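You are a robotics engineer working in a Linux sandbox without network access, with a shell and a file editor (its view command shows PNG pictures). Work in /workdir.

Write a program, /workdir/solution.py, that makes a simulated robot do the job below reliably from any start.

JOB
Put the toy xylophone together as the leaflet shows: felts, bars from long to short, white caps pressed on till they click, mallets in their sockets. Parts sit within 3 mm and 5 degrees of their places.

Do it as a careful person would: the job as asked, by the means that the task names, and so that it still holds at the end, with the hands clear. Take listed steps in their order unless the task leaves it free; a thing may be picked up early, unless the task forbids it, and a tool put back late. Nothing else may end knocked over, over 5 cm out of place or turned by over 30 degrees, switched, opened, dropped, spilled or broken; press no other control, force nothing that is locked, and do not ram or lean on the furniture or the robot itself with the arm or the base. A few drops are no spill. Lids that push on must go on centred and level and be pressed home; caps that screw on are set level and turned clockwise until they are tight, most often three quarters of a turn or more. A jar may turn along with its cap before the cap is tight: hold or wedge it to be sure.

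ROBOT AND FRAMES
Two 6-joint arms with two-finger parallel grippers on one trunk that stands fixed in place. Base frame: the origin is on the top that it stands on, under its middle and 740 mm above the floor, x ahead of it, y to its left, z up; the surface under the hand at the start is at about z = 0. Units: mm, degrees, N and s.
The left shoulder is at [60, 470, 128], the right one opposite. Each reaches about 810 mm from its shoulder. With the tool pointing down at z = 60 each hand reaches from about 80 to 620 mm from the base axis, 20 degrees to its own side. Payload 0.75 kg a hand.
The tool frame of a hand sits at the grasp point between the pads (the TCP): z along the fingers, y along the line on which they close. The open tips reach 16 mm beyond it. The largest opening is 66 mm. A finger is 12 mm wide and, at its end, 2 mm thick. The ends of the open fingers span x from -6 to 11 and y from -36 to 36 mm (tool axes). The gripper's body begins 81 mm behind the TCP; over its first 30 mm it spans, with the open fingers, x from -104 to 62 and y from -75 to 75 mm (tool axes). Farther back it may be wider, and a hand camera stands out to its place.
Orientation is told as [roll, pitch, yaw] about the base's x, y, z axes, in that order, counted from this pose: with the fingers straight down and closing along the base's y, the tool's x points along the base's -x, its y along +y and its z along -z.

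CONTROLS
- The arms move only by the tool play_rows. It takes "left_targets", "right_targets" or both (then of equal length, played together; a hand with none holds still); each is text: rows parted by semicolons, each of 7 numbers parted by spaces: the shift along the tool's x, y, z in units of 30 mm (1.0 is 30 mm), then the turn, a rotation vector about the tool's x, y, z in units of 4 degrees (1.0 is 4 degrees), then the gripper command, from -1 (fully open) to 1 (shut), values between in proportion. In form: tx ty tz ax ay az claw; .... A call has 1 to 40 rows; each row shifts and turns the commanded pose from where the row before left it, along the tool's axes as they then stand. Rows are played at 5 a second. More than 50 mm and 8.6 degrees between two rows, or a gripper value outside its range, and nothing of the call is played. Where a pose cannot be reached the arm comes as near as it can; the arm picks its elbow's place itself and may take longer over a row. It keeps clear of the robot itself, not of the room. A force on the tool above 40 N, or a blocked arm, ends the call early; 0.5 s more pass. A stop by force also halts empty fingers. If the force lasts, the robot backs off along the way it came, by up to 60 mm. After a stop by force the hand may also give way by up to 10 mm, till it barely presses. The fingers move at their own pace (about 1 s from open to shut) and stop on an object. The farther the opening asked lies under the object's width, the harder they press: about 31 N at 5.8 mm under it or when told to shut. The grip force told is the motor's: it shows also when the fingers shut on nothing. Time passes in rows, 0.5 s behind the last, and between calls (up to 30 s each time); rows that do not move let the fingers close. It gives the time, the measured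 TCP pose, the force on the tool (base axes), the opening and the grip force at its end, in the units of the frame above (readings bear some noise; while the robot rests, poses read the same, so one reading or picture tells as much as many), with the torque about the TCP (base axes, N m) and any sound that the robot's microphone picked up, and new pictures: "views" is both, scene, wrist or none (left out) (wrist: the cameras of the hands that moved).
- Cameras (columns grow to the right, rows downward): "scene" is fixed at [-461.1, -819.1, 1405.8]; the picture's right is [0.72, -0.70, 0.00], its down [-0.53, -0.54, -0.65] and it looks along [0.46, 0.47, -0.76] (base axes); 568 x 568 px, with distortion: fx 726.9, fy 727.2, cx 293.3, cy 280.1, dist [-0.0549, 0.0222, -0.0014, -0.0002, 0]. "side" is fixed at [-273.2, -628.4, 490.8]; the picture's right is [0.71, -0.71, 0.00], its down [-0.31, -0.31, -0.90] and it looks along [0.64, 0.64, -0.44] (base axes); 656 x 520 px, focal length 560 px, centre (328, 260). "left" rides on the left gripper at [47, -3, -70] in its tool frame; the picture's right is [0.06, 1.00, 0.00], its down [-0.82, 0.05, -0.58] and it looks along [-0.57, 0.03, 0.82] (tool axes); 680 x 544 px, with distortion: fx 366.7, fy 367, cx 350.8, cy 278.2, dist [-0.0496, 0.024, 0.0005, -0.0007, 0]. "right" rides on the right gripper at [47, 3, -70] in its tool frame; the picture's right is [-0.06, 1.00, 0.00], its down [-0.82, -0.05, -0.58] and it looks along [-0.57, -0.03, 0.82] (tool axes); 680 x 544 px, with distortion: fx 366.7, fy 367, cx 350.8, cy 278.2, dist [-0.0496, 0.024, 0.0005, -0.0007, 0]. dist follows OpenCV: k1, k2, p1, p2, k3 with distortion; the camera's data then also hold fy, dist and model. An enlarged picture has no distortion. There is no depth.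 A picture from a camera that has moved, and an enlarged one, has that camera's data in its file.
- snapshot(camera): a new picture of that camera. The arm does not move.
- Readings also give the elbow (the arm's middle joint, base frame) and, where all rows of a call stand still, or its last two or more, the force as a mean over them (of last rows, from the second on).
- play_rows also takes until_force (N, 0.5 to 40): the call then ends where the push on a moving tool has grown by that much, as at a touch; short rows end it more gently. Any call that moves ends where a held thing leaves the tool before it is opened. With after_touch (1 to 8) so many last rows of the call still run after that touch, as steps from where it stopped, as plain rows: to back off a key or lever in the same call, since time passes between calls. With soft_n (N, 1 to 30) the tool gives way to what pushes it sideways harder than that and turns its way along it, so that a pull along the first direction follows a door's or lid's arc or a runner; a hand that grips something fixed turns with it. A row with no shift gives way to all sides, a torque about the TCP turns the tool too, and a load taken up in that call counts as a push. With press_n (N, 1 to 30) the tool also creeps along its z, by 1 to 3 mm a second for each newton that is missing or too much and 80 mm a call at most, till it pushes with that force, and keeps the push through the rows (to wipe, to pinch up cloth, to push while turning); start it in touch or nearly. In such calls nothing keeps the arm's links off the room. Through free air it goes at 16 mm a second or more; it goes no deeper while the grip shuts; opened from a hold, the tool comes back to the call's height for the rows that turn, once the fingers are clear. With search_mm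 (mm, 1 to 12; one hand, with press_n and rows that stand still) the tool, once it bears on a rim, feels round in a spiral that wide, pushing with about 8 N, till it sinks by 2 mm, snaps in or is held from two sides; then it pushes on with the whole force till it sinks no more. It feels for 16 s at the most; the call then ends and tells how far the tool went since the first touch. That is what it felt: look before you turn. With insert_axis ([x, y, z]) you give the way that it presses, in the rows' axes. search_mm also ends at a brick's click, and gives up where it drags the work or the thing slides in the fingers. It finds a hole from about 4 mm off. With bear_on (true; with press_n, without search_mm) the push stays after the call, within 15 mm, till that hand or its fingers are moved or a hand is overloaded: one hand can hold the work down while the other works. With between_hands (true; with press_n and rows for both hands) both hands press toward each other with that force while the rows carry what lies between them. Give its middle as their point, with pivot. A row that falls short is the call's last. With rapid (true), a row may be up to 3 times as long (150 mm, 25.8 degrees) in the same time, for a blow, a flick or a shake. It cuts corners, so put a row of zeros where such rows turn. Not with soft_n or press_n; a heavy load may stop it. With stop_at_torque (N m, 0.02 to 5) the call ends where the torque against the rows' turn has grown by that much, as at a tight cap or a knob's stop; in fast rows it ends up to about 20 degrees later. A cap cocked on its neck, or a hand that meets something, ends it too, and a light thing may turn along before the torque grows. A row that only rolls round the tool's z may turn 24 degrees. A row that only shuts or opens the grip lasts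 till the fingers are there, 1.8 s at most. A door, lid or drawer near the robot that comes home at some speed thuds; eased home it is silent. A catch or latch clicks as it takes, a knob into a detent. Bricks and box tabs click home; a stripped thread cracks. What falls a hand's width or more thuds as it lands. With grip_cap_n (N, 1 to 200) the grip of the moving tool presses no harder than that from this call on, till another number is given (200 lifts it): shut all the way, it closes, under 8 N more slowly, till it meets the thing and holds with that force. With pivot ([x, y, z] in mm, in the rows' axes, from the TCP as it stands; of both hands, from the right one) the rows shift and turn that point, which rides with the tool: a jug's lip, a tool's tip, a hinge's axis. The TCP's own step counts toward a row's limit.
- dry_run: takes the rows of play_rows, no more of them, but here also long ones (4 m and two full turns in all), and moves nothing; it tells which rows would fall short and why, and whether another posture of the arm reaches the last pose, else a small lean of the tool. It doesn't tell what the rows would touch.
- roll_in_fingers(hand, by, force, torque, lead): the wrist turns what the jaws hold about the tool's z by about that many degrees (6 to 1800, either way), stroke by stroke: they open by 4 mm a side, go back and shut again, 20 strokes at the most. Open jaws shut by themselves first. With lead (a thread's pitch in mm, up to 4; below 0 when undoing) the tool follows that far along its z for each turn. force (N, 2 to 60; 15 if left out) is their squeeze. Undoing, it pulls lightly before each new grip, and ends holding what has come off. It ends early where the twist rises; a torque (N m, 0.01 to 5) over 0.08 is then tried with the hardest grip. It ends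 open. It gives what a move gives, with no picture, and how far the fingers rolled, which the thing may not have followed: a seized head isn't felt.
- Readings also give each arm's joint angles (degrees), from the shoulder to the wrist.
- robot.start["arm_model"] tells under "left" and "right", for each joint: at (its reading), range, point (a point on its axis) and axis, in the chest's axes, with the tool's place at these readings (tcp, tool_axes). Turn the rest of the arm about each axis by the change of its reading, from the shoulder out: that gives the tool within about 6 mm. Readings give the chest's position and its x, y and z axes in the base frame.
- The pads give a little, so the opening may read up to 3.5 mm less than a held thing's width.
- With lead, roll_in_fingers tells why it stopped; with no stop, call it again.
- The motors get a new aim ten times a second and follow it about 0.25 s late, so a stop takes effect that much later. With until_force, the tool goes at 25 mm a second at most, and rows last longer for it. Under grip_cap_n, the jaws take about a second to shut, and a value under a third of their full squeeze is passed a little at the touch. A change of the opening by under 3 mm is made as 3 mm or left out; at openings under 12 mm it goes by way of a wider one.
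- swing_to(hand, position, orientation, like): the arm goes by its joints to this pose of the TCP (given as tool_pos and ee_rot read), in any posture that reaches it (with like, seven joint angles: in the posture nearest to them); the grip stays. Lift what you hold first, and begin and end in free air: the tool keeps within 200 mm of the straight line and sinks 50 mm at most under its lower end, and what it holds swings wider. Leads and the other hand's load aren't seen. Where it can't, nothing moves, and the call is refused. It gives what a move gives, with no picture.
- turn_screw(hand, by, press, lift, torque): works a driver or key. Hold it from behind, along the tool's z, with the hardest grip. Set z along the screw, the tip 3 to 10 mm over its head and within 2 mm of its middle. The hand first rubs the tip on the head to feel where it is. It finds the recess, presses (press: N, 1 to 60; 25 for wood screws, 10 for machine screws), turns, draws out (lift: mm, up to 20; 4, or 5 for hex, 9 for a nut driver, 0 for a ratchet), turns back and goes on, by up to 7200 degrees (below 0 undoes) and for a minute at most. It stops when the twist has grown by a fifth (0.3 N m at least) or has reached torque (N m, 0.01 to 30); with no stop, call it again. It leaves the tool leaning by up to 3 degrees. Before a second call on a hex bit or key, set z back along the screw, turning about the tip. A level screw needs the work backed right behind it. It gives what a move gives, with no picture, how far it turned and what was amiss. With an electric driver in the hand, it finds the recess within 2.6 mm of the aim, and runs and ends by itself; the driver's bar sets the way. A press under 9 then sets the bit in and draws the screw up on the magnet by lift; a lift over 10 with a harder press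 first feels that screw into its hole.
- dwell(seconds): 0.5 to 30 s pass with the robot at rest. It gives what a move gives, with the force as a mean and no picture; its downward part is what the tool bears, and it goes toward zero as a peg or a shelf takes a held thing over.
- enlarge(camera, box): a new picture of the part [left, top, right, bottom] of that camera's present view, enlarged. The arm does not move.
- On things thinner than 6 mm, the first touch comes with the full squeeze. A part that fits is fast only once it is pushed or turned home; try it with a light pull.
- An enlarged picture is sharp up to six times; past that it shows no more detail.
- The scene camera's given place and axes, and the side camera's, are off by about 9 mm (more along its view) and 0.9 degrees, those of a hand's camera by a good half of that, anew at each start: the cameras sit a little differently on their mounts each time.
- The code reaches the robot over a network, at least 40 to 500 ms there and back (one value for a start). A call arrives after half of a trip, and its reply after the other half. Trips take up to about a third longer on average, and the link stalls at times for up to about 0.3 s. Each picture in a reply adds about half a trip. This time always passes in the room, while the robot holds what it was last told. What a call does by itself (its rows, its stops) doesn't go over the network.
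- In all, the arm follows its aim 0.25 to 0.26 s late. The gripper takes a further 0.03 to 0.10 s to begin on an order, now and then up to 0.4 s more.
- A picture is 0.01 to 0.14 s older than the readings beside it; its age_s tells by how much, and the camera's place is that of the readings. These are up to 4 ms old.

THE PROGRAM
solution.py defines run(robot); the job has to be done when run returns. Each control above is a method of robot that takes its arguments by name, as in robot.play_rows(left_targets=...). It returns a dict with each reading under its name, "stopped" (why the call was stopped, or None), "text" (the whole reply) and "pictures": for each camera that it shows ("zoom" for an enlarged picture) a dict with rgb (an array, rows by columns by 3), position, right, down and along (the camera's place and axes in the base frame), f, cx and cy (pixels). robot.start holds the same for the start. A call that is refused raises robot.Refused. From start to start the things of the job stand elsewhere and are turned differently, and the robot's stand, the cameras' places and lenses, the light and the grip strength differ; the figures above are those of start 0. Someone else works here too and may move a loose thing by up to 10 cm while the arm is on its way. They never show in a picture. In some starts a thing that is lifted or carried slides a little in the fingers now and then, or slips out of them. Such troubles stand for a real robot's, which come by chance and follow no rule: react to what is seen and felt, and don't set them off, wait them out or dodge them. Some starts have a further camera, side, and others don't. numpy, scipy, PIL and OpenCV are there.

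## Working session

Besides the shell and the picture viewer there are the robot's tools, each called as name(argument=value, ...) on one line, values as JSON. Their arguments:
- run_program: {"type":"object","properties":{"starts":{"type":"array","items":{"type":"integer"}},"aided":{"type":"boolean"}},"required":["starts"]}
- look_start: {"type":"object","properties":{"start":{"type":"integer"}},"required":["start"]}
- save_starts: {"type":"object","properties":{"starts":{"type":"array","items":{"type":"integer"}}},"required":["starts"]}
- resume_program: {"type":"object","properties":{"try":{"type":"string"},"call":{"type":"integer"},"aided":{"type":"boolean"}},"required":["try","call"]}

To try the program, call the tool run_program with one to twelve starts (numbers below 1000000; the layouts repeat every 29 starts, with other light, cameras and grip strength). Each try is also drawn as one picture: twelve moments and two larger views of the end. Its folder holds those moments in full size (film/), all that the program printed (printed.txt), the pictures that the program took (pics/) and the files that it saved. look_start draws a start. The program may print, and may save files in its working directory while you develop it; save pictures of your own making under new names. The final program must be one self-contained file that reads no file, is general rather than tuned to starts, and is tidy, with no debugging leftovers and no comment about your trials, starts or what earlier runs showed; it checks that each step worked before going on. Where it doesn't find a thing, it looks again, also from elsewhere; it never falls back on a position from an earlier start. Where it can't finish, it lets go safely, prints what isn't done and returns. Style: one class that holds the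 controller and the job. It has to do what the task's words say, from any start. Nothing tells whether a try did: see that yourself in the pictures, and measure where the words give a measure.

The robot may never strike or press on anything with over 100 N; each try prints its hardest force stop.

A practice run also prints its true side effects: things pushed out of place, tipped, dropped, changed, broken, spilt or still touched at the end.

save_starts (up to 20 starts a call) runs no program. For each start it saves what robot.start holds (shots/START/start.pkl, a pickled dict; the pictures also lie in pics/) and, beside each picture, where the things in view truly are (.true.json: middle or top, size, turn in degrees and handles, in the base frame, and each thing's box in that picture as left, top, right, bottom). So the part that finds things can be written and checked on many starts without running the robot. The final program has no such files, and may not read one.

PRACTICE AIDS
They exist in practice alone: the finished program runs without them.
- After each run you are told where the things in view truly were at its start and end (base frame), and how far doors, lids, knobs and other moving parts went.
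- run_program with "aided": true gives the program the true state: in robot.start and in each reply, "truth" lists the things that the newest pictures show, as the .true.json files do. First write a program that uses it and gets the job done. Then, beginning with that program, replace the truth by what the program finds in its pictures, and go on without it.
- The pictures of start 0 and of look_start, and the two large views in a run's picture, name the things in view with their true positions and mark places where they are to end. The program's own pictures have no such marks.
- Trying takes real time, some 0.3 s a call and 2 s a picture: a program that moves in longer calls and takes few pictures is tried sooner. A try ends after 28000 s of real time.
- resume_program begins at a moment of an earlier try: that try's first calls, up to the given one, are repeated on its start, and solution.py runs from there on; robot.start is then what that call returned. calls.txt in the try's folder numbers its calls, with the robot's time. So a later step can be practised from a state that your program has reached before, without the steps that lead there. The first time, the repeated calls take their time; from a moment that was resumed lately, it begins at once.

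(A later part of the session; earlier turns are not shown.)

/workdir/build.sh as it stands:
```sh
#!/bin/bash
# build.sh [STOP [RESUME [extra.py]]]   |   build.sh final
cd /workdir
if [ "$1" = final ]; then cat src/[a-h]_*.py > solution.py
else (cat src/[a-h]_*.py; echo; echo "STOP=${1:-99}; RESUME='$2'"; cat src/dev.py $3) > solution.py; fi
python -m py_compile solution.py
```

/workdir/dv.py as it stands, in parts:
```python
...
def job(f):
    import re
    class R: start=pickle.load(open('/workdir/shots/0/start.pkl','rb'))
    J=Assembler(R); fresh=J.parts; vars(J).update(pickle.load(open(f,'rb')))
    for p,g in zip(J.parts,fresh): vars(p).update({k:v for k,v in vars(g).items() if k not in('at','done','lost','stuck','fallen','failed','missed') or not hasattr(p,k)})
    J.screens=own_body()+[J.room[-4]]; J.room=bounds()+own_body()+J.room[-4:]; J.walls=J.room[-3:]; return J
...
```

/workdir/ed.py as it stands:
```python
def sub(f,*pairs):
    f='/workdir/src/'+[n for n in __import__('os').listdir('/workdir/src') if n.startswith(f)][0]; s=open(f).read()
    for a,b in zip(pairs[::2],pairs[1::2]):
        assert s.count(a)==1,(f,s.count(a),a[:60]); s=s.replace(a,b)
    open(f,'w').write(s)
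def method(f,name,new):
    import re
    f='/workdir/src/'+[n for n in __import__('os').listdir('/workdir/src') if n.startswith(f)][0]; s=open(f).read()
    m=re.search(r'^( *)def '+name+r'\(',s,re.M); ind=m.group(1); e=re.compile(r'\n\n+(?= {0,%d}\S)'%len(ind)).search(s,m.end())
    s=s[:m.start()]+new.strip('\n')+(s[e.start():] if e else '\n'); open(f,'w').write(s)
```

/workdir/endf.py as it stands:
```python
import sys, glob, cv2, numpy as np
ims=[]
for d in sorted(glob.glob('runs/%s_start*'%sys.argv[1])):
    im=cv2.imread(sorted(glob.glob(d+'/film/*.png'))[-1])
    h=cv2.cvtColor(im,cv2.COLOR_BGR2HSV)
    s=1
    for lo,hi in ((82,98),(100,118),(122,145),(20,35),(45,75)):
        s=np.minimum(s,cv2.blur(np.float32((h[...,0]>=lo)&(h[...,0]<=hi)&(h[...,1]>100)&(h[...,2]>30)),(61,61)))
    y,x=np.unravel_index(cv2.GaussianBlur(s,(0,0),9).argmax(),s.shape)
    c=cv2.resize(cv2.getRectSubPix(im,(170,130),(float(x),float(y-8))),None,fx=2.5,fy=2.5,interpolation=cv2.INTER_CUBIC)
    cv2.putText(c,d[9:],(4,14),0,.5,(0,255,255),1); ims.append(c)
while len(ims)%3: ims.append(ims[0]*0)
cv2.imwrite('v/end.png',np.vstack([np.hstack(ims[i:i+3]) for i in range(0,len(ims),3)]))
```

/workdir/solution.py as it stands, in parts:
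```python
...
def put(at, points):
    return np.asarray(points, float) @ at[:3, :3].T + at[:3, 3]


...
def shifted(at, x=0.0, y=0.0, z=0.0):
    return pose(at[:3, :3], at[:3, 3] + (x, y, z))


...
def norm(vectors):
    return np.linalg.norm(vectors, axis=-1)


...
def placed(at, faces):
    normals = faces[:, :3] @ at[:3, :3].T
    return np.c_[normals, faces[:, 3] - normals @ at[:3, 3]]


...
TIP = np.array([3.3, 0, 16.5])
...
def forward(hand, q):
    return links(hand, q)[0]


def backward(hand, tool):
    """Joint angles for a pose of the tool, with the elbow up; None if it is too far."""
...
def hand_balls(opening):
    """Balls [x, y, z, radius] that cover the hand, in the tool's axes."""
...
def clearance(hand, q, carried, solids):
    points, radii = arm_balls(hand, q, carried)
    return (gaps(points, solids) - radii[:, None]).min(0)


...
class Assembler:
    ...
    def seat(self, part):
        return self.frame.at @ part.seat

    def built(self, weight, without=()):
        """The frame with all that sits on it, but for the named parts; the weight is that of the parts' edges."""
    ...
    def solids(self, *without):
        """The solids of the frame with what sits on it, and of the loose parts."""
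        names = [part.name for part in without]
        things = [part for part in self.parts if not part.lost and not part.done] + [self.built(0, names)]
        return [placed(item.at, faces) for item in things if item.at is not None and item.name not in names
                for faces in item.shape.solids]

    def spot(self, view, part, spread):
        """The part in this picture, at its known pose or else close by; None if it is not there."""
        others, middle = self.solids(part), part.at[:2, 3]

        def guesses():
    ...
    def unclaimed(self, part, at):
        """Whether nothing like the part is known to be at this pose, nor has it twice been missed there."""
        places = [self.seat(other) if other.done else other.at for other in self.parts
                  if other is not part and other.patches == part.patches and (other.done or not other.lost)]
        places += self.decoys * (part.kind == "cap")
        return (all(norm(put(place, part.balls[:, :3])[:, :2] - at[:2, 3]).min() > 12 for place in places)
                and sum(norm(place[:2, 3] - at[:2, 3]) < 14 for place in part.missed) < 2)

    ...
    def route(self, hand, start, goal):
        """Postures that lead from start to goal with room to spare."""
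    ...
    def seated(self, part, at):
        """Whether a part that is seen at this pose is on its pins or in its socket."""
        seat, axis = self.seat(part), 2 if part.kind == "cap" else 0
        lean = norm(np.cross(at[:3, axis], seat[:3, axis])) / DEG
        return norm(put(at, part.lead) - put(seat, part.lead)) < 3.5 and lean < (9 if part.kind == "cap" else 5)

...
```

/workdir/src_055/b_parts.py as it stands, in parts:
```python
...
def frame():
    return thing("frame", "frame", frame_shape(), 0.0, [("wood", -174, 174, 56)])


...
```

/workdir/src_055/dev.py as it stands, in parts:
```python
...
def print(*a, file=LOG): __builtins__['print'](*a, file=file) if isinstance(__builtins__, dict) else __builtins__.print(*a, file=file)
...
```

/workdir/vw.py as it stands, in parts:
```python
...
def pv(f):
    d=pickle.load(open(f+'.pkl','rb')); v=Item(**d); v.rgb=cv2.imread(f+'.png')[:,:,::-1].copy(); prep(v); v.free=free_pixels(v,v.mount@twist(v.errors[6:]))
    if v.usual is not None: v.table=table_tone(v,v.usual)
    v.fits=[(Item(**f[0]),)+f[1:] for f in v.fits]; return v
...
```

```bash
cd /workdir && L=runs/056_start130/log.txt; awk '/^PART 10 /{f=1} /^PART 11 /{f=0} f' $L | grep -v "fit .* part" | cut -c1-210 | tail -32; python - <<'E'
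from vw import *
for i in range(10,20): J=job('runs/056_start130/s%02d.pkl'%i); print(i,J.frame.at[:2,3],end='; ')
E
awk '/^PART 18 /{f=1} /TROUBLE mallet 1/{f=0} f' $L | cut -c1-230 | head -44 | tail -32
```

```text
PART 10 cap 1 call 654 t 667.3 02:25:10
  plan cap 1 left cost 2.2 lean 0 at [392. 384.   7.] stop None
   660 play_rows w 26.0 F [-2.6, 1.1, 0.5] [390.  386.7 115.5]
   glide left [388.2 385.5  22. ] entry 0 end 0.1 miss [-0.3 -0.2] ang [-0.04  0.06 -0.16] q [ -14.5    9.1  120.6   -0.8   49.5 -137.2]
      z  [24.8 18.6 13.1  7.2  5.   2.6  0.8  0.1]
      lag [-0.8 -1.  -0.6 -1.3 -0.5 -0.9 -0.7 -0.4]
      xy [0.9 0.3 0.4 0.7 0.2 0.3 0.4 0.4]
      Fz [3.7 3.6 4.7 3.8 4.3 4.  3.4 4.5]
   671 play_rows w 13.0 F [1.7, -0.4, 4.8] [388.1 385.   21.9]
   fit 91 frame 3 share 0.58 n 303 d [ 0.1 -0.1 -0.2] [-0.  -2.1  0.4] sd [0.14 0.17 0.07 0.14 0.17 0.28]
   fit 91 frame 4 share 0.60 n 309 d [ 0.2 -0.3 -0.2] [ 0.1 -2.2  0.7] sd [0.16 0.22 0.07 0.17 0.17 0.34]
   fit 91 frame 1 share 0.70 n 118 d [-0.1 -0.1  0.1] [ 0.6  0.3 -0.3] sd [0.15 0.18 0.1  0.18 0.23 0.4 ]
   glide left [234.8 139.8  69.4] entry 9 end 0.6 miss [-0.2 -0.1] ang [-0.06  0.11  0.16] q [ -61.2    8.4  108.8   -2.6   61.2 -108. ]
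      z  [30.9 24.9 18.9 14.3 11.4 10.1  8.4  6.6  4.   2.9  0.9  0.8  0.7  0.6  0.6]
      lag [-0.8 -0.8 -0.8 -1.5 -2.3 -1.6 -1.2 -1.  -1.6 -0.7 -0.3  0.6  1.5  2.4 -2.3]
      xy [0.7 0.4 0.4 0.1 0.5 0.1 0.2 0.4 0.4 0.3 0.3 0.4 0.5 0.7 0.6]
      Fz [ 5.   4.3  4.8  4.3  2.4  4.5  4.3  5.4  4.8  4.9  5.5  8.6 11.6 13.2  7. ]
   glide left [234.8 139.8  64.9] entry 12 end -0.8 miss [-0.4 -0.7] ang [-0.35  0.11  0.24] q [ -61.2    9.   109.7   -2.8   59.5 -108. ]
      z  [ 5.   4.2  3.8  1.4  0.7  0.5 -0.8]
      lag [2.2 4.2 6.7 7.  7.7 8.5 8.2]
      xy [0.8 1.  1.  1.3 1.3 1.3 1.5]
      Fz [14.7 17.8 19.4 19.1 20.4 21.5 21. ]
   EXTRA 699 {'heard': 'snap'}
   699 play_rows w 22.2 F [-1.0, 0.2, 12.9] [235.9 137.7  61.2]
   703 play_rows w 65.8 F [-0.5, -0.2, -5.9] [236.4 139.2 136.6]
   fit 92 frame 3 share 0.62 n 402 d [-0.  -0.2  0.1] [-0.7  0.2  0.4] sd [0.15 0.13 0.07 0.1  0.18 0.28]
   fit 92 frame 1 share 0.71 n 179 d [0. 0. 0.] [ 0.6  0.2 -0.2] sd [0.16 0.14 0.09 0.12 0.22 0.37]
  check cap 1 True True
10 [281.42  -9.3 ]; 11 [279.97  -9.77]; 12 [279.99 -10.02]; 13 [280.53 -10.47]; 14 [280.55 -10.81]; 15 [281.37 -10.3 ]; 16 [281.79 -10.36]; 17 [281.55  -9.15]; 18 [281.27  -9.23]; 19 [287.94  16.43];    1189 play_rows w 9.0 F [-1.4, -0.9, 3.2] [ 420.3 -276.5   27. ]
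   fit 136 part  3 share 0.75 n 151 d [ 0.  -0.3  0.3] [-0.1  0.1  0. ] sd [0.7  0.41 0.1  1.23 0.07 0.28]
   fit 136 part  4 share 0.74 n 153 d [-0.  -0.3  0.3] [-0.2  0.1  0. ] sd [1.49 0.98 0.2  3.97 0.12 0.55]
   fit 136 frame 3 share 0.71 n 371 d [ 0.   0.  -0.1] [-0.1  0.2 -1. ] sd [0.15 0.09 0.07 0.24 0.18 0.21]
   fit 136 frame 1 share 0.67 n 125 d [ 0.  -0.1 -0. ] [ 0.1  0.2 -0.1] sd [0.2  0.14 0.09 0.26 0.26 0.35]
   glide right [ 256.5 -179.6   74.1] entry 32 end 2.0 miss [ 0. -0.] ang [-0.05 -0.08 -0.07] q [ 32.3  -4.4 145.1  88.4  48.8  40.4]
      z  [56.1 51.4 45.1 39.7 35.7 34.2 32.5 30.8 28.2 26.5 24.9 21.9 17.5 12.3  6.4  2.1  2.   2.1  2.1  2. ]
      lag [-2.2 -0.9 -1.2 -1.2 -1.9 -1.5 -1.2 -0.8 -1.4 -1.1 -0.7 -1.1 -1.6 -1.3 -1.2 -1.8  0.2  2.2  4.3 -1.7]
      xy [0.9 0.5 0.3 0.2 0.7 0.6 0.4 0.  0.3 0.3 0.  0.4 0.7 0.4 0.7 0.6 0.8 1.8 2.1 1.2]
      Fz [ 3.4  3.6  3.7  3.9  4.7  4.3  3.6  3.6  4.2  4.4  3.8  5.   3.3  3.5  4.7  4.5  8.6 11.5 14.9 -0.4]
   glide right [ 256.5 -179.6   77.2] entry 0 end 0.1 miss [-0.8 -0.4] ang [-0.09  0.31  0.08] q [ 32.2   1.6 146.4  94.   49.9  31.6]
      z  [7.5 5.2 3.3 0.1]
      lag [-1.7 -1.1 -0.9 -2. ]
      xy [0.2 0.4 0.3 0.9]
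      Fz [4.3 4.4 4.4 4.3]
   1220 play_rows w 19.0 F [0.9, 0.7, 3.9] [ 256.1 -179.8   77.3]
   1223 play_rows w 66.0 F [4.6, 2.3, -1.4] [ 255.1 -233.8  107. ]
   fit 137 frame 3 share 0.68 n 457 d [-0.  -0.1  0.3] [ 0.1 -0.8 -1.4] sd [0.12 0.1  0.09 0.27 0.25 0.19]
   fit 137 frame 1 share 0.68 n 241 d [ 0.  -0.1 -0.1] [0.2 0.2 0.2] sd [0.16 0.13 0.11 0.29 0.31 0.39]
   fit 137 part  3 share 0.77 n 168 d [ 0.   0.1 -0.2] [-0.  -0.6  0.4] sd [1.5  1.27 0.15 2.   0.1  1.1 ]
   fit 137 part  3 share 0.78 n 171 d [ 0.  -0.  -0.2] [-0.  -2.6  0.3] sd [1.5  1.26 0.15 2.   0.1  1.09]
   fit 137 part  3 share 0.77 n 168 d [ 0.   0.  -0.2] [-0.   1.4  0.4] sd [1.5  1.28 0.15 2.   0.1  1.1 ]
   fit 137 part  3 share 0.78 n 168 d [-0.   0.4 -0.2] [ 0.  -0.6 -1. ] sd [1.5  1.27 0.15 2.   0.11 1.1 ]
   fit 137 part  3 share 0.78 n 170 d [ 0.1 -0.3 -0.2] [-0.  -0.6  1.6] sd [1.5  1.27 0.14 2.   0.1  1.09]
  check mallet 1 True False
PART 18 mallet 1 call 1392 t 1409.0 02:42:16
   fit 168 frame 3 share 0.62 n 383 d [ 0.1 -0.  -0. ] [-0.3  0.2  0. ] sd [0.09 0.09 0.07 0.16 0.16 0.25]
   fit 168 frame 1 share 0.52 n 88 d [ 0.  0. -0.] [-0.1  0.  -0.1] sd [0.17 0.16 0.12 0.18 0.26 0.68]
   fit 168 part  1 share 0.83 n 146 d [ 0.  0. -0.] [-0.1 -0.  -0. ] sd [0.1  0.1  0.1  0.37 0.19 0.16]
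  head mallet 1 right 168 [-0.3  0.1 -0. ] share 0.83
The xylophone is put together.
END call 1397 done 20
```

```bash
cd /workdir && cat > rev10.py <<'E'
from vw import *
J=job('runs/056_start130/t1224.pkl'); p=J.parts[18]; M=[placed(J.seat(p),f) for f in p.shape.solids]
Q=[(lambda v:v.q+v.errors[:6])(pv('runs/056_start130/p%03d'%n)) for n in range(137,142)]
t=forward('right',Q[0]); Q[0]=backward('right',shifted(t,z=np.clip(150-put(t,TIP)[2],0,70)))
for a,b in zip(Q,Q[1:]):
    w=[a]+J.route('right',a,b); print('least room to the mallet %.0f'%min(clearance('right',q,hand_balls(66),M).min() for x,y in zip(w,w[1:]) for q in np.linspace(x,y,30)))
E
python rev10.py; python - <<'E'
from ed import *
sub('e_', '''        """The solids of the frame with what sits on it, and of the loose parts."""
        names = [part.name for part in without]
        things = [part for part in self.parts if not part.lost and not part.done] + [self.built(0, names)]
        return [placed(item.at, faces) for item in things if item.at is not None and item.name not in names
                for faces in item.shape.solids]
''', '''        """The solids of the frame with what sits on it, and of the loose parts.

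        A mallet that was lost from sight in its socket may still stand there, and counts too.
        """
        names = [part.name for part in without]
        loose = [part for part in self.parts if not part.done and part.at is not None
                 and (not part.lost or part.kind == "mallet" and self.seated(part, part.at))]
        return [placed(item.at, faces) for item in loose + [self.built(0, names)]
                if item.at is not None and item.name not in names for faces in item.shape.solids]
''',
'''        places += self.decoys * (part.kind == "cap")
        return (all(norm(put(place, part.balls[:, :3])[:, :2] - at[:2, 3]).min() > 12 for place in places)
''', '''        places, apart = (places + self.decoys, 12) if part.kind == "cap" else (places, 24)
        return (all(norm(put(place, part.balls[:, :3])[:, :2] - at[:2, 3]).min() > apart for place in places)
''')
E
echo after; python rev10.py; ./build.sh final;  awk 'length>118' solution.py | wc -l; rm -rf src_057; cp -r src src_057; cp solution.py solution_057.py
```

```text
least room to the mallet -7
least room to the mallet 26
least room to the mallet 72
least room to the mallet 63
after
least room to the mallet 38
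least room to the mallet 26
least room to the mallet 72
least room to the mallet 63
0
```

run_program(starts=[168,169,170,171,172,173])

```text
start 168: the program ran to its end; ended at 1380 s after 1154 calls; force stops 0; side effects: none; picture: runs/057_start168/film.png
truly, at the start (base frame, mm): xylophone frame middle [321.0, 26.0, 28.0], turned -93.0 degrees; felt strip middle [437.0, 23.0, 13.0], turned -90.0 degrees; felt strip middle [485.0, 23.0, 13.0], turned -90.0 degrees; red xylophone bar middle [306.0, -303.0, 5.0], turned -82.0 degrees; orange xylophone bar middle [147.0, 12.0, 5.0], turned -167.0 degrees; yellow xylophone bar middle [168.0, -294.0, 5.0], turned -172.0 degrees; green xylophone bar middle [246.0, 352.0, 5.0], turned -87.0 degrees; teal xylophone bar middle [450.0, 371.0, 5.0], turned 141.0 degrees; blue xylophone bar middle [150.0, -122.0, 5.0], turned 95.0 degrees; purple xylophone bar middle [323.0, 531.0, 5.0], turned -178.0 degrees; pink xylophone bar middle [610.0, -276.0, 5.0], turned -105.0 degrees; wooden mallet middle [372.0, -295.0, 15.0], turned -175.0 degrees; wooden mallet middle [417.0, -291.0, 15.0], turned 5.0 degrees; pin cap middle [495.0, 231.0, 7.0], turned 22.0 degrees; pin cap middle [204.0, 144.0, 7.0], turned 72.0 degrees; pin cap middle [639.0, 360.0, 7.0], turned 8.0 degrees
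truly, at the end (base frame, mm): xylophone frame middle [321.0, 25.0, 28.0], turned -93.0 degrees; felt strip middle [282.0, 41.0, 33.0], turned -90.0 degrees; felt strip middle [361.0, 37.0, 33.0], turned -96.0 degrees; red xylophone bar middle [328.0, 172.0, 40.0], turned 177.0 degrees; orange xylophone bar middle [326.0, 134.0, 40.0], turned -3.0 degrees; yellow xylophone bar middle [325.0, 96.0, 40.0], turned 177.0 degrees; green xylophone bar middle [323.0, 59.0, 40.0], turned 178.0 degrees; teal xylophone bar middle [321.0, 21.0, 40.0], turned 177.0 degrees; blue xylophone bar middle [319.0, -17.0, 40.0], turned -3.0 degrees; purple xylophone bar middle [318.0, -56.0, 40.0], turned -3.0 degrees; pink xylophone bar middle [315.0, -93.0, 40.0], turned 177.0 degrees; wooden mallet middle [289.0, -133.0, 89.0], turned 93.0 degrees; wooden mallet middle [337.0, -135.0, 89.0], turned 110.0 degrees; pin cap middle [282.0, -54.0, 53.0], turned 19.0 degrees; pin cap middle [282.0, -92.0, 53.0], turned 24.0 degrees; pin cap middle [281.0, 61.0, 53.0], turned 20.0 degrees
yellow bar: it is not where it was
The xylophone is put together.

start 169: the program ran to its end; ended at 1138 s after 1137 calls; force stops 0; side effects: none; picture: runs/057_start169/film.png
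truly, at the start (base frame, mm): xylophone frame middle [281.0, -18.0, 28.0], turned -99.0 degrees; felt strip middle [418.0, -25.0, 13.0], turned -89.0 degrees; felt strip middle [466.0, -24.0, 13.0], turned -89.0 degrees; red xylophone bar middle [258.0, -337.0, 5.0], turned 85.0 degrees; orange xylophone bar middle [316.0, 322.0, 5.0], turned -91.0 degrees; yellow xylophone bar middle [335.0, -309.0, 5.0], turned -67.0 degrees; green xylophone bar middle [221.0, 276.0, 5.0], turned 126.0 degrees; teal xylophone bar middle [373.0, 309.0, 5.0], turned -86.0 degrees; blue xylophone bar middle [49.0, -126.0, 5.0], turned -131.0 degrees; purple xylophone bar middle [46.0, 199.0, 5.0], turned 142.0 degrees; pink xylophone bar middle [493.0, -435.0, 5.0], turned 23.0 degrees; wooden mallet middle [418.0, -291.0, 15.0], turned 180.0 degrees; wooden mallet middle [462.0, -291.0, 15.0], turned 0.0 degrees; pin cap middle [525.0, 357.0, 7.0], turned 123.0 degrees; pin cap middle [364.0, 426.0, 7.0], turned -66.0 degrees; pin cap middle [519.0, 263.0, 7.0], turned -169.0 degrees
truly, at the end (base frame, mm): xylophone frame middle [280.0, -18.0, 28.0], turned -99.0 degrees; felt strip middle [243.0, 3.0, 33.0], turned -96.0 degrees; felt strip middle [322.0, -11.0, 33.0], turned -102.0 degrees; red xylophone bar middle [303.0, 126.0, 40.0], turned 171.0 degrees; orange xylophone bar middle [297.0, 89.0, 40.0], turned 171.0 degrees; yellow xylophone bar middle [291.0, 52.0, 40.0], turned 171.0 degrees; green xylophone bar middle [285.0, 15.0, 40.0], turned -9.0 degrees; teal xylophone bar middle [278.0, -23.0, 40.0], turned 171.0 degrees; blue xylophone bar middle [273.0, -61.0, 40.0], turned 171.0 degrees; purple xylophone bar middle [267.0, -98.0, 40.0], turned -9.0 degrees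; pink xylophone bar middle [261.0, -136.0, 40.0], turned -9.0 degrees; wooden mallet middle [230.0, -172.0, 89.0], turned 86.0 degrees; wooden mallet middle [279.0, -180.0, 89.0], turned 104.0 degrees; pin cap middle [248.0, 59.0, 53.0], turned -96.0 degrees; pin cap middle [256.0, 134.0, 53.0], turned -59.0 degrees; pin cap middle [236.0, -55.0, 53.0], turned -175.0 degrees
cap 2: refused: it found no way there; nothing moved
The xylophone is put together.

start 170: the program ran to its end; ended at 1276 s after 1137 calls; force stops 0; side effects: none; picture: runs/057_start170/film.png
truly, at the start (base frame, mm): xylophone frame middle [273.0, 41.0, 28.0], turned -88.0 degrees; felt strip middle [394.0, 21.0, 13.0], turned -93.0 degrees; felt strip middle [442.0, 19.0, 13.0], turned -93.0 degrees; red xylophone bar middle [252.0, -245.0, 5.0], turned -92.0 degrees; orange xylophone bar middle [261.0, 311.0, 5.0], turned -49.0 degrees; yellow xylophone bar middle [364.0, -249.0, 5.0], turned -93.0 degrees; green xylophone bar middle [476.0, 498.0, 5.0], turned 151.0 degrees; teal xylophone bar middle [38.0, 182.0, 5.0], turned -67.0 degrees; blue xylophone bar middle [138.0, -129.0, 5.0], turned -66.0 degrees; purple xylophone bar middle [122.0, 43.0, 5.0], turned 83.0 degrees; pink xylophone bar middle [308.0, -310.0, 5.0], turned 90.0 degrees; wooden mallet middle [430.0, -291.0, 15.0], turned -162.0 degrees; wooden mallet middle [472.0, -277.0, 15.0], turned 18.0 degrees; pin cap middle [457.0, 314.0, 7.0], turned 90.0 degrees; pin cap middle [393.0, 288.0, 7.0], turned -77.0 degrees; pin cap middle [149.0, 181.0, 7.0], turned -172.0 degrees
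truly, at the end (base frame, mm): xylophone frame middle [273.0, 40.0, 28.0], turned -88.0 degrees; felt strip middle [231.0, 52.0, 33.0], turned -85.0 degrees; felt strip middle [314.0, 55.0, 33.0], turned -91.0 degrees; red xylophone bar middle [267.0, 187.0, 40.0], turned 2.0 degrees; orange xylophone bar middle [269.0, 150.0, 40.0], turned -178.0 degrees; yellow xylophone bar middle [271.0, 111.0, 40.0], turned -178.0 degrees; green xylophone bar middle [271.0, 73.0, 40.0], turned 2.0 degrees; teal xylophone bar middle [272.0, 35.0, 40.0], turned -178.0 degrees; blue xylophone bar middle [274.0, -3.0, 40.0], turned -178.0 degrees; purple xylophone bar middle [276.0, -41.0, 40.0], turned -178.0 degrees; pink xylophone bar middle [277.0, -78.0, 40.0], turned 2.0 degrees; wooden mallet middle [255.0, -120.0, 89.0], turned 101.0 degrees; wooden mallet middle [303.0, -118.0, 89.0], turned 115.0 degrees; pin cap middle [226.0, 110.0, 53.0], turned -150.0 degrees; pin cap middle [234.0, 34.0, 53.0], turned 133.0 degrees; pin cap middle [245.0, -80.0, 53.0], turned 100.0 degrees
red bar: it is not where it was
The xylophone is put together.

start 171: the program ran to its end; ended at 1253 s after 1252 calls; force stops 0; side effects: none; picture: runs/057_start171/film.png
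truly, at the start (base frame, mm): xylophone frame middle [278.0, 54.0, 28.0], turned 84.0 degrees; felt strip middle [458.0, 22.0, 13.0], turned -93.0 degrees; felt strip middle [505.0, 20.0, 13.0], turned -93.0 degrees; red xylophone bar middle [104.0, -183.0, 5.0], turned -172.0 degrees; orange xylophone bar middle [350.0, 344.0, 5.0], turned -90.0 degrees; yellow xylophone bar middle [366.0, -274.0, 5.0], turned -66.0 degrees; green xylophone bar middle [172.0, 311.0, 5.0], turned -5.0 degrees; teal xylophone bar middle [420.0, 381.0, 5.0], turned 98.0 degrees; blue xylophone bar middle [205.0, -371.0, 5.0], turned 142.0 degrees; purple xylophone bar middle [275.0, 326.0, 5.0], turned -91.0 degrees; pink xylophone bar middle [413.0, -440.0, 5.0], turned 151.0 degrees; wooden mallet middle [467.0, -239.0, 15.0], turned -178.0 degrees; wooden mallet middle [511.0, -238.0, 15.0], turned 2.0 degrees; pin cap middle [475.0, 309.0, 7.0], turned 58.0 degrees; pin cap middle [476.0, 521.0, 7.0], turned 158.0 degrees; pin cap middle [532.0, 333.0, 7.0], turned -61.0 degrees
truly, at the end (base frame, mm): xylophone frame middle [278.0, 53.0, 28.0], turned 85.0 degrees; felt strip middle [236.0, 41.0, 33.0], turned -99.0 degrees; felt strip middle [317.0, 36.0, 33.0], turned -92.0 degrees; red xylophone bar middle [265.0, -94.0, 40.0], turned -5.0 degrees; orange xylophone bar middle [268.0, -56.0, 40.0], turned 175.0 degrees; yellow xylophone bar middle [272.0, -19.0, 40.0], turned -5.0 degrees; green xylophone bar middle [275.0, 20.0, 40.0], turned 174.0 degrees; teal xylophone bar middle [278.0, 57.0, 40.0], turned 175.0 degrees; blue xylophone bar middle [282.0, 95.0, 40.0], turned -5.0 degrees; purple xylophone bar middle [285.0, 133.0, 40.0], turned 175.0 degrees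; pink xylophone bar middle [289.0, 171.0, 40.0], turned 175.0 degrees; wooden mallet middle [269.0, 214.0, 89.0], turned 35.0 degrees; wooden mallet middle [316.0, 209.0, 89.0], turned -57.0 degrees; pin cap middle [314.0, -60.0, 53.0], turned -98.0 degrees; pin cap middle [322.0, 168.0, 53.0], turned 124.0 degrees; pin cap middle [315.0, -22.0, 53.0], turned -35.0 degrees
The xylophone is put together.

start 172: the program ran to its end; ended at 1405 s after 1308 calls; force stops 0; side effects: none; picture: runs/057_start172/film.png
truly, at the start (base frame, mm): xylophone frame middle [333.0, 47.0, 28.0], turned -94.0 degrees; felt strip middle [451.0, 17.0, 13.0], turned -93.0 degrees; felt strip middle [499.0, 15.0, 13.0], turned -93.0 degrees; red xylophone bar middle [266.0, -297.0, 5.0], turned -72.0 degrees; orange xylophone bar middle [620.0, 364.0, 5.0], turned -57.0 degrees; yellow xylophone bar middle [422.0, -241.0, 5.0], turned -91.0 degrees; green xylophone bar middle [303.0, 332.0, 5.0], turned -140.0 degrees; teal xylophone bar middle [402.0, 330.0, 5.0], turned -86.0 degrees; blue xylophone bar middle [62.0, -240.0, 5.0], turned 81.0 degrees; purple xylophone bar middle [179.0, 220.0, 5.0], turned -105.0 degrees; pink xylophone bar middle [362.0, -279.0, 5.0], turned -91.0 degrees; wooden mallet middle [474.0, -285.0, 15.0], turned -179.0 degrees; wooden mallet middle [519.0, -284.0, 15.0], turned 1.0 degrees; pin cap middle [491.0, 535.0, 7.0], turned 7.0 degrees; pin cap middle [213.0, 55.0, 7.0], turned 89.0 degrees; pin cap middle [495.0, 309.0, 7.0], turned -149.0 degrees
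truly, at the end (base frame, mm): xylophone frame middle [334.0, 46.0, 28.0], turned -94.0 degrees; felt strip middle [295.0, 63.0, 33.0], turned -91.0 degrees; felt strip middle [375.0, 57.0, 33.0], turned -98.0 degrees; red xylophone bar middle [344.0, 193.0, 40.0], turned 175.0 degrees; orange xylophone bar middle [342.0, 155.0, 40.0], turned 176.0 degrees; yellow xylophone bar middle [339.0, 117.0, 40.0], turned -4.0 degrees; green xylophone bar middle [336.0, 80.0, 40.0], turned 176.0 degrees; teal xylophone bar middle [333.0, 42.0, 40.0], turned -4.0 degrees; blue xylophone bar middle [330.0, 4.0, 40.0], turned 176.0 degrees; purple xylophone bar middle [327.0, -34.0, 40.0], turned 175.0 degrees; pink xylophone bar middle [325.0, -73.0, 40.0], turned 175.0 degrees; wooden mallet middle [298.0, -111.0, 89.0], turned 75.0 degrees; wooden mallet middle [346.0, -114.0, 89.0], turned 108.0 degrees; pin cap middle [297.0, 196.0, 54.0], turned -87.0 degrees; pin cap middle [292.0, -70.0, 53.0], turned 152.0 degrees; pin cap middle [294.0, 44.0, 53.0], turned 138.0 degrees
yellow bar: stopped: stopped (left hand): the held thing left the tool; the commanded pose is now the measured one
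The xylophone is put together.

start 173: the program ran to its end; ended at 1063 s after 1140 calls; force stops 0; side effects: none; picture: runs/057_start173/film.png
truly, at the start (base frame, mm): xylophone frame middle [342.0, 5.0, 28.0], turned -89.0 degrees; felt strip middle [454.0, -10.0, 13.0], turned -90.0 degrees; felt strip middle [502.0, -11.0, 13.0], turned -90.0 degrees; red xylophone bar middle [283.0, -321.0, 5.0], turned -87.0 degrees; orange xylophone bar middle [80.0, 293.0, 5.0], turned -25.0 degrees; yellow xylophone bar middle [424.0, -314.0, 5.0], turned -93.0 degrees; green xylophone bar middle [229.0, 280.0, 5.0], turned 105.0 degrees; teal xylophone bar middle [381.0, 512.0, 5.0], turned 29.0 degrees; blue xylophone bar middle [179.0, -262.0, 5.0], turned 114.0 degrees; purple xylophone bar middle [235.0, 422.0, 5.0], turned 174.0 degrees; pink xylophone bar middle [345.0, -270.0, 5.0], turned -107.0 degrees; wooden mallet middle [486.0, -329.0, 15.0], turned -166.0 degrees; wooden mallet middle [529.0, -318.0, 15.0], turned 14.0 degrees; pin cap middle [450.0, 268.0, 7.0], turned -109.0 degrees; pin cap middle [442.0, 219.0, 7.0], turned -10.0 degrees; pin cap middle [461.0, 349.0, 7.0], turned 92.0 degrees
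truly, at the end (base frame, mm): xylophone frame middle [342.0, 4.0, 28.0], turned -89.0 degrees; felt strip middle [302.0, 17.0, 33.0], turned -86.0 degrees; felt strip middle [382.0, 21.0, 33.0], turned -92.0 degrees; red xylophone bar middle [339.0, 152.0, 40.0], turned -179.0 degrees; orange xylophone bar middle [339.0, 114.0, 40.0], turned -179.0 degrees; yellow xylophone bar middle [341.0, 76.0, 40.0], turned -179.0 degrees; green xylophone bar middle [341.0, 37.0, 40.0], turned 1.0 degrees; teal xylophone bar middle [343.0, 0.0, 40.0], turned 1.0 degrees; blue xylophone bar middle [343.0, -38.0, 40.0], turned -178.0 degrees; purple xylophone bar middle [344.0, -76.0, 40.0], turned 1.0 degrees; pink xylophone bar middle [345.0, -115.0, 40.0], turned -179.0 degrees; wooden mallet middle [322.0, -155.0, 89.0], turned 84.0 degrees; wooden mallet middle [370.0, -154.0, 89.0], turned 115.0 degrees; pin cap middle [306.0, -39.0, 53.0], turned -49.0 degrees; pin cap middle [309.0, -77.0, 53.0], turned 53.0 degrees; pin cap middle [297.0, 74.0, 53.0], turned -12.0 degrees
blue bar: it is not where it was
The xylophone is put together.
```

```bash
cd /workdir && cmp solution.py solution_057.py && echo same && python endf.py 057 && python meas2.py <<E
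168:321 25 -93|282 41 -90 361 37 -96|328 172 177 326 134 -3 325 96 177 323 59 178 321 21 177 319 -17 -3 318 -56 -3 315 -93 177|289 -133 337 -135|282 -54 282 -92 281 61
169:280 -18 -99|243 3 -96 322 -11 -102|303 126 171 297 89 171 291 52 171 285 15 -9 278 -23 171 273 -61 171 267 -98 -9 261 -136 -9|230 -172 279 -180|248 59 256 134 236 -55
170:273 40 -88|231 52 -85 314 55 -91|267 187 2 269 150 -178 271 111 -178 271 73 2 272 35 -178 274 -3 -178 276 -41 -178 277 -78 2|255 -120 303 -118|226 110 234 34 245 -80
171:278 53 85|236 41 -99 317 36 -92|265 -94 -5 268 -56 175 272 -19 -5 275 20 174 278 57 175 282 95 -5 285 133 175 289 171 175|269 214 316 209|314 -60 322 168 315 -22
172:334 46 -94|295 63 -91 375 57 -98|344 193 175 342 155 176 339 117 -4 336 80 176 333 42 -4 330 4 176 327 -34 175 325 -73 175|298 -111 346 -114|297 196 292 -70 294 44
173:342 4 -89|302 17 -86 382 21 -92|339 152 -179 339 114 -179 341 76 -179 341 37 1 343 0 1 343 -38 -178 344 -76 1 345 -115 -179|322 -155 370 -154|306 -39 309 -77 297 74
E
```

```text
same
168 felt 1.2 bar 1.1 cap 0.6 turn 0.8 mallets [0.8 0.5]
169 felt 1.4 bar 1.0 cap 0.6 turn 0.4 mallets [1.  1.2]
170 felt 1.4 bar 1.0 cap 0.8 turn 0.3 mallets [0.5 0.4]
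171 felt 1.3 bar 0.9 cap 0.5 turn 0.9 mallets [1.2 0.3]
172 felt 0.8 bar 0.8 cap 0.6 turn 0.7 mallets [0.6 0.4]
173 felt 1.6 bar 0.9 cap 0.5 turn 0.7 mallets [0.1 0.2]
```

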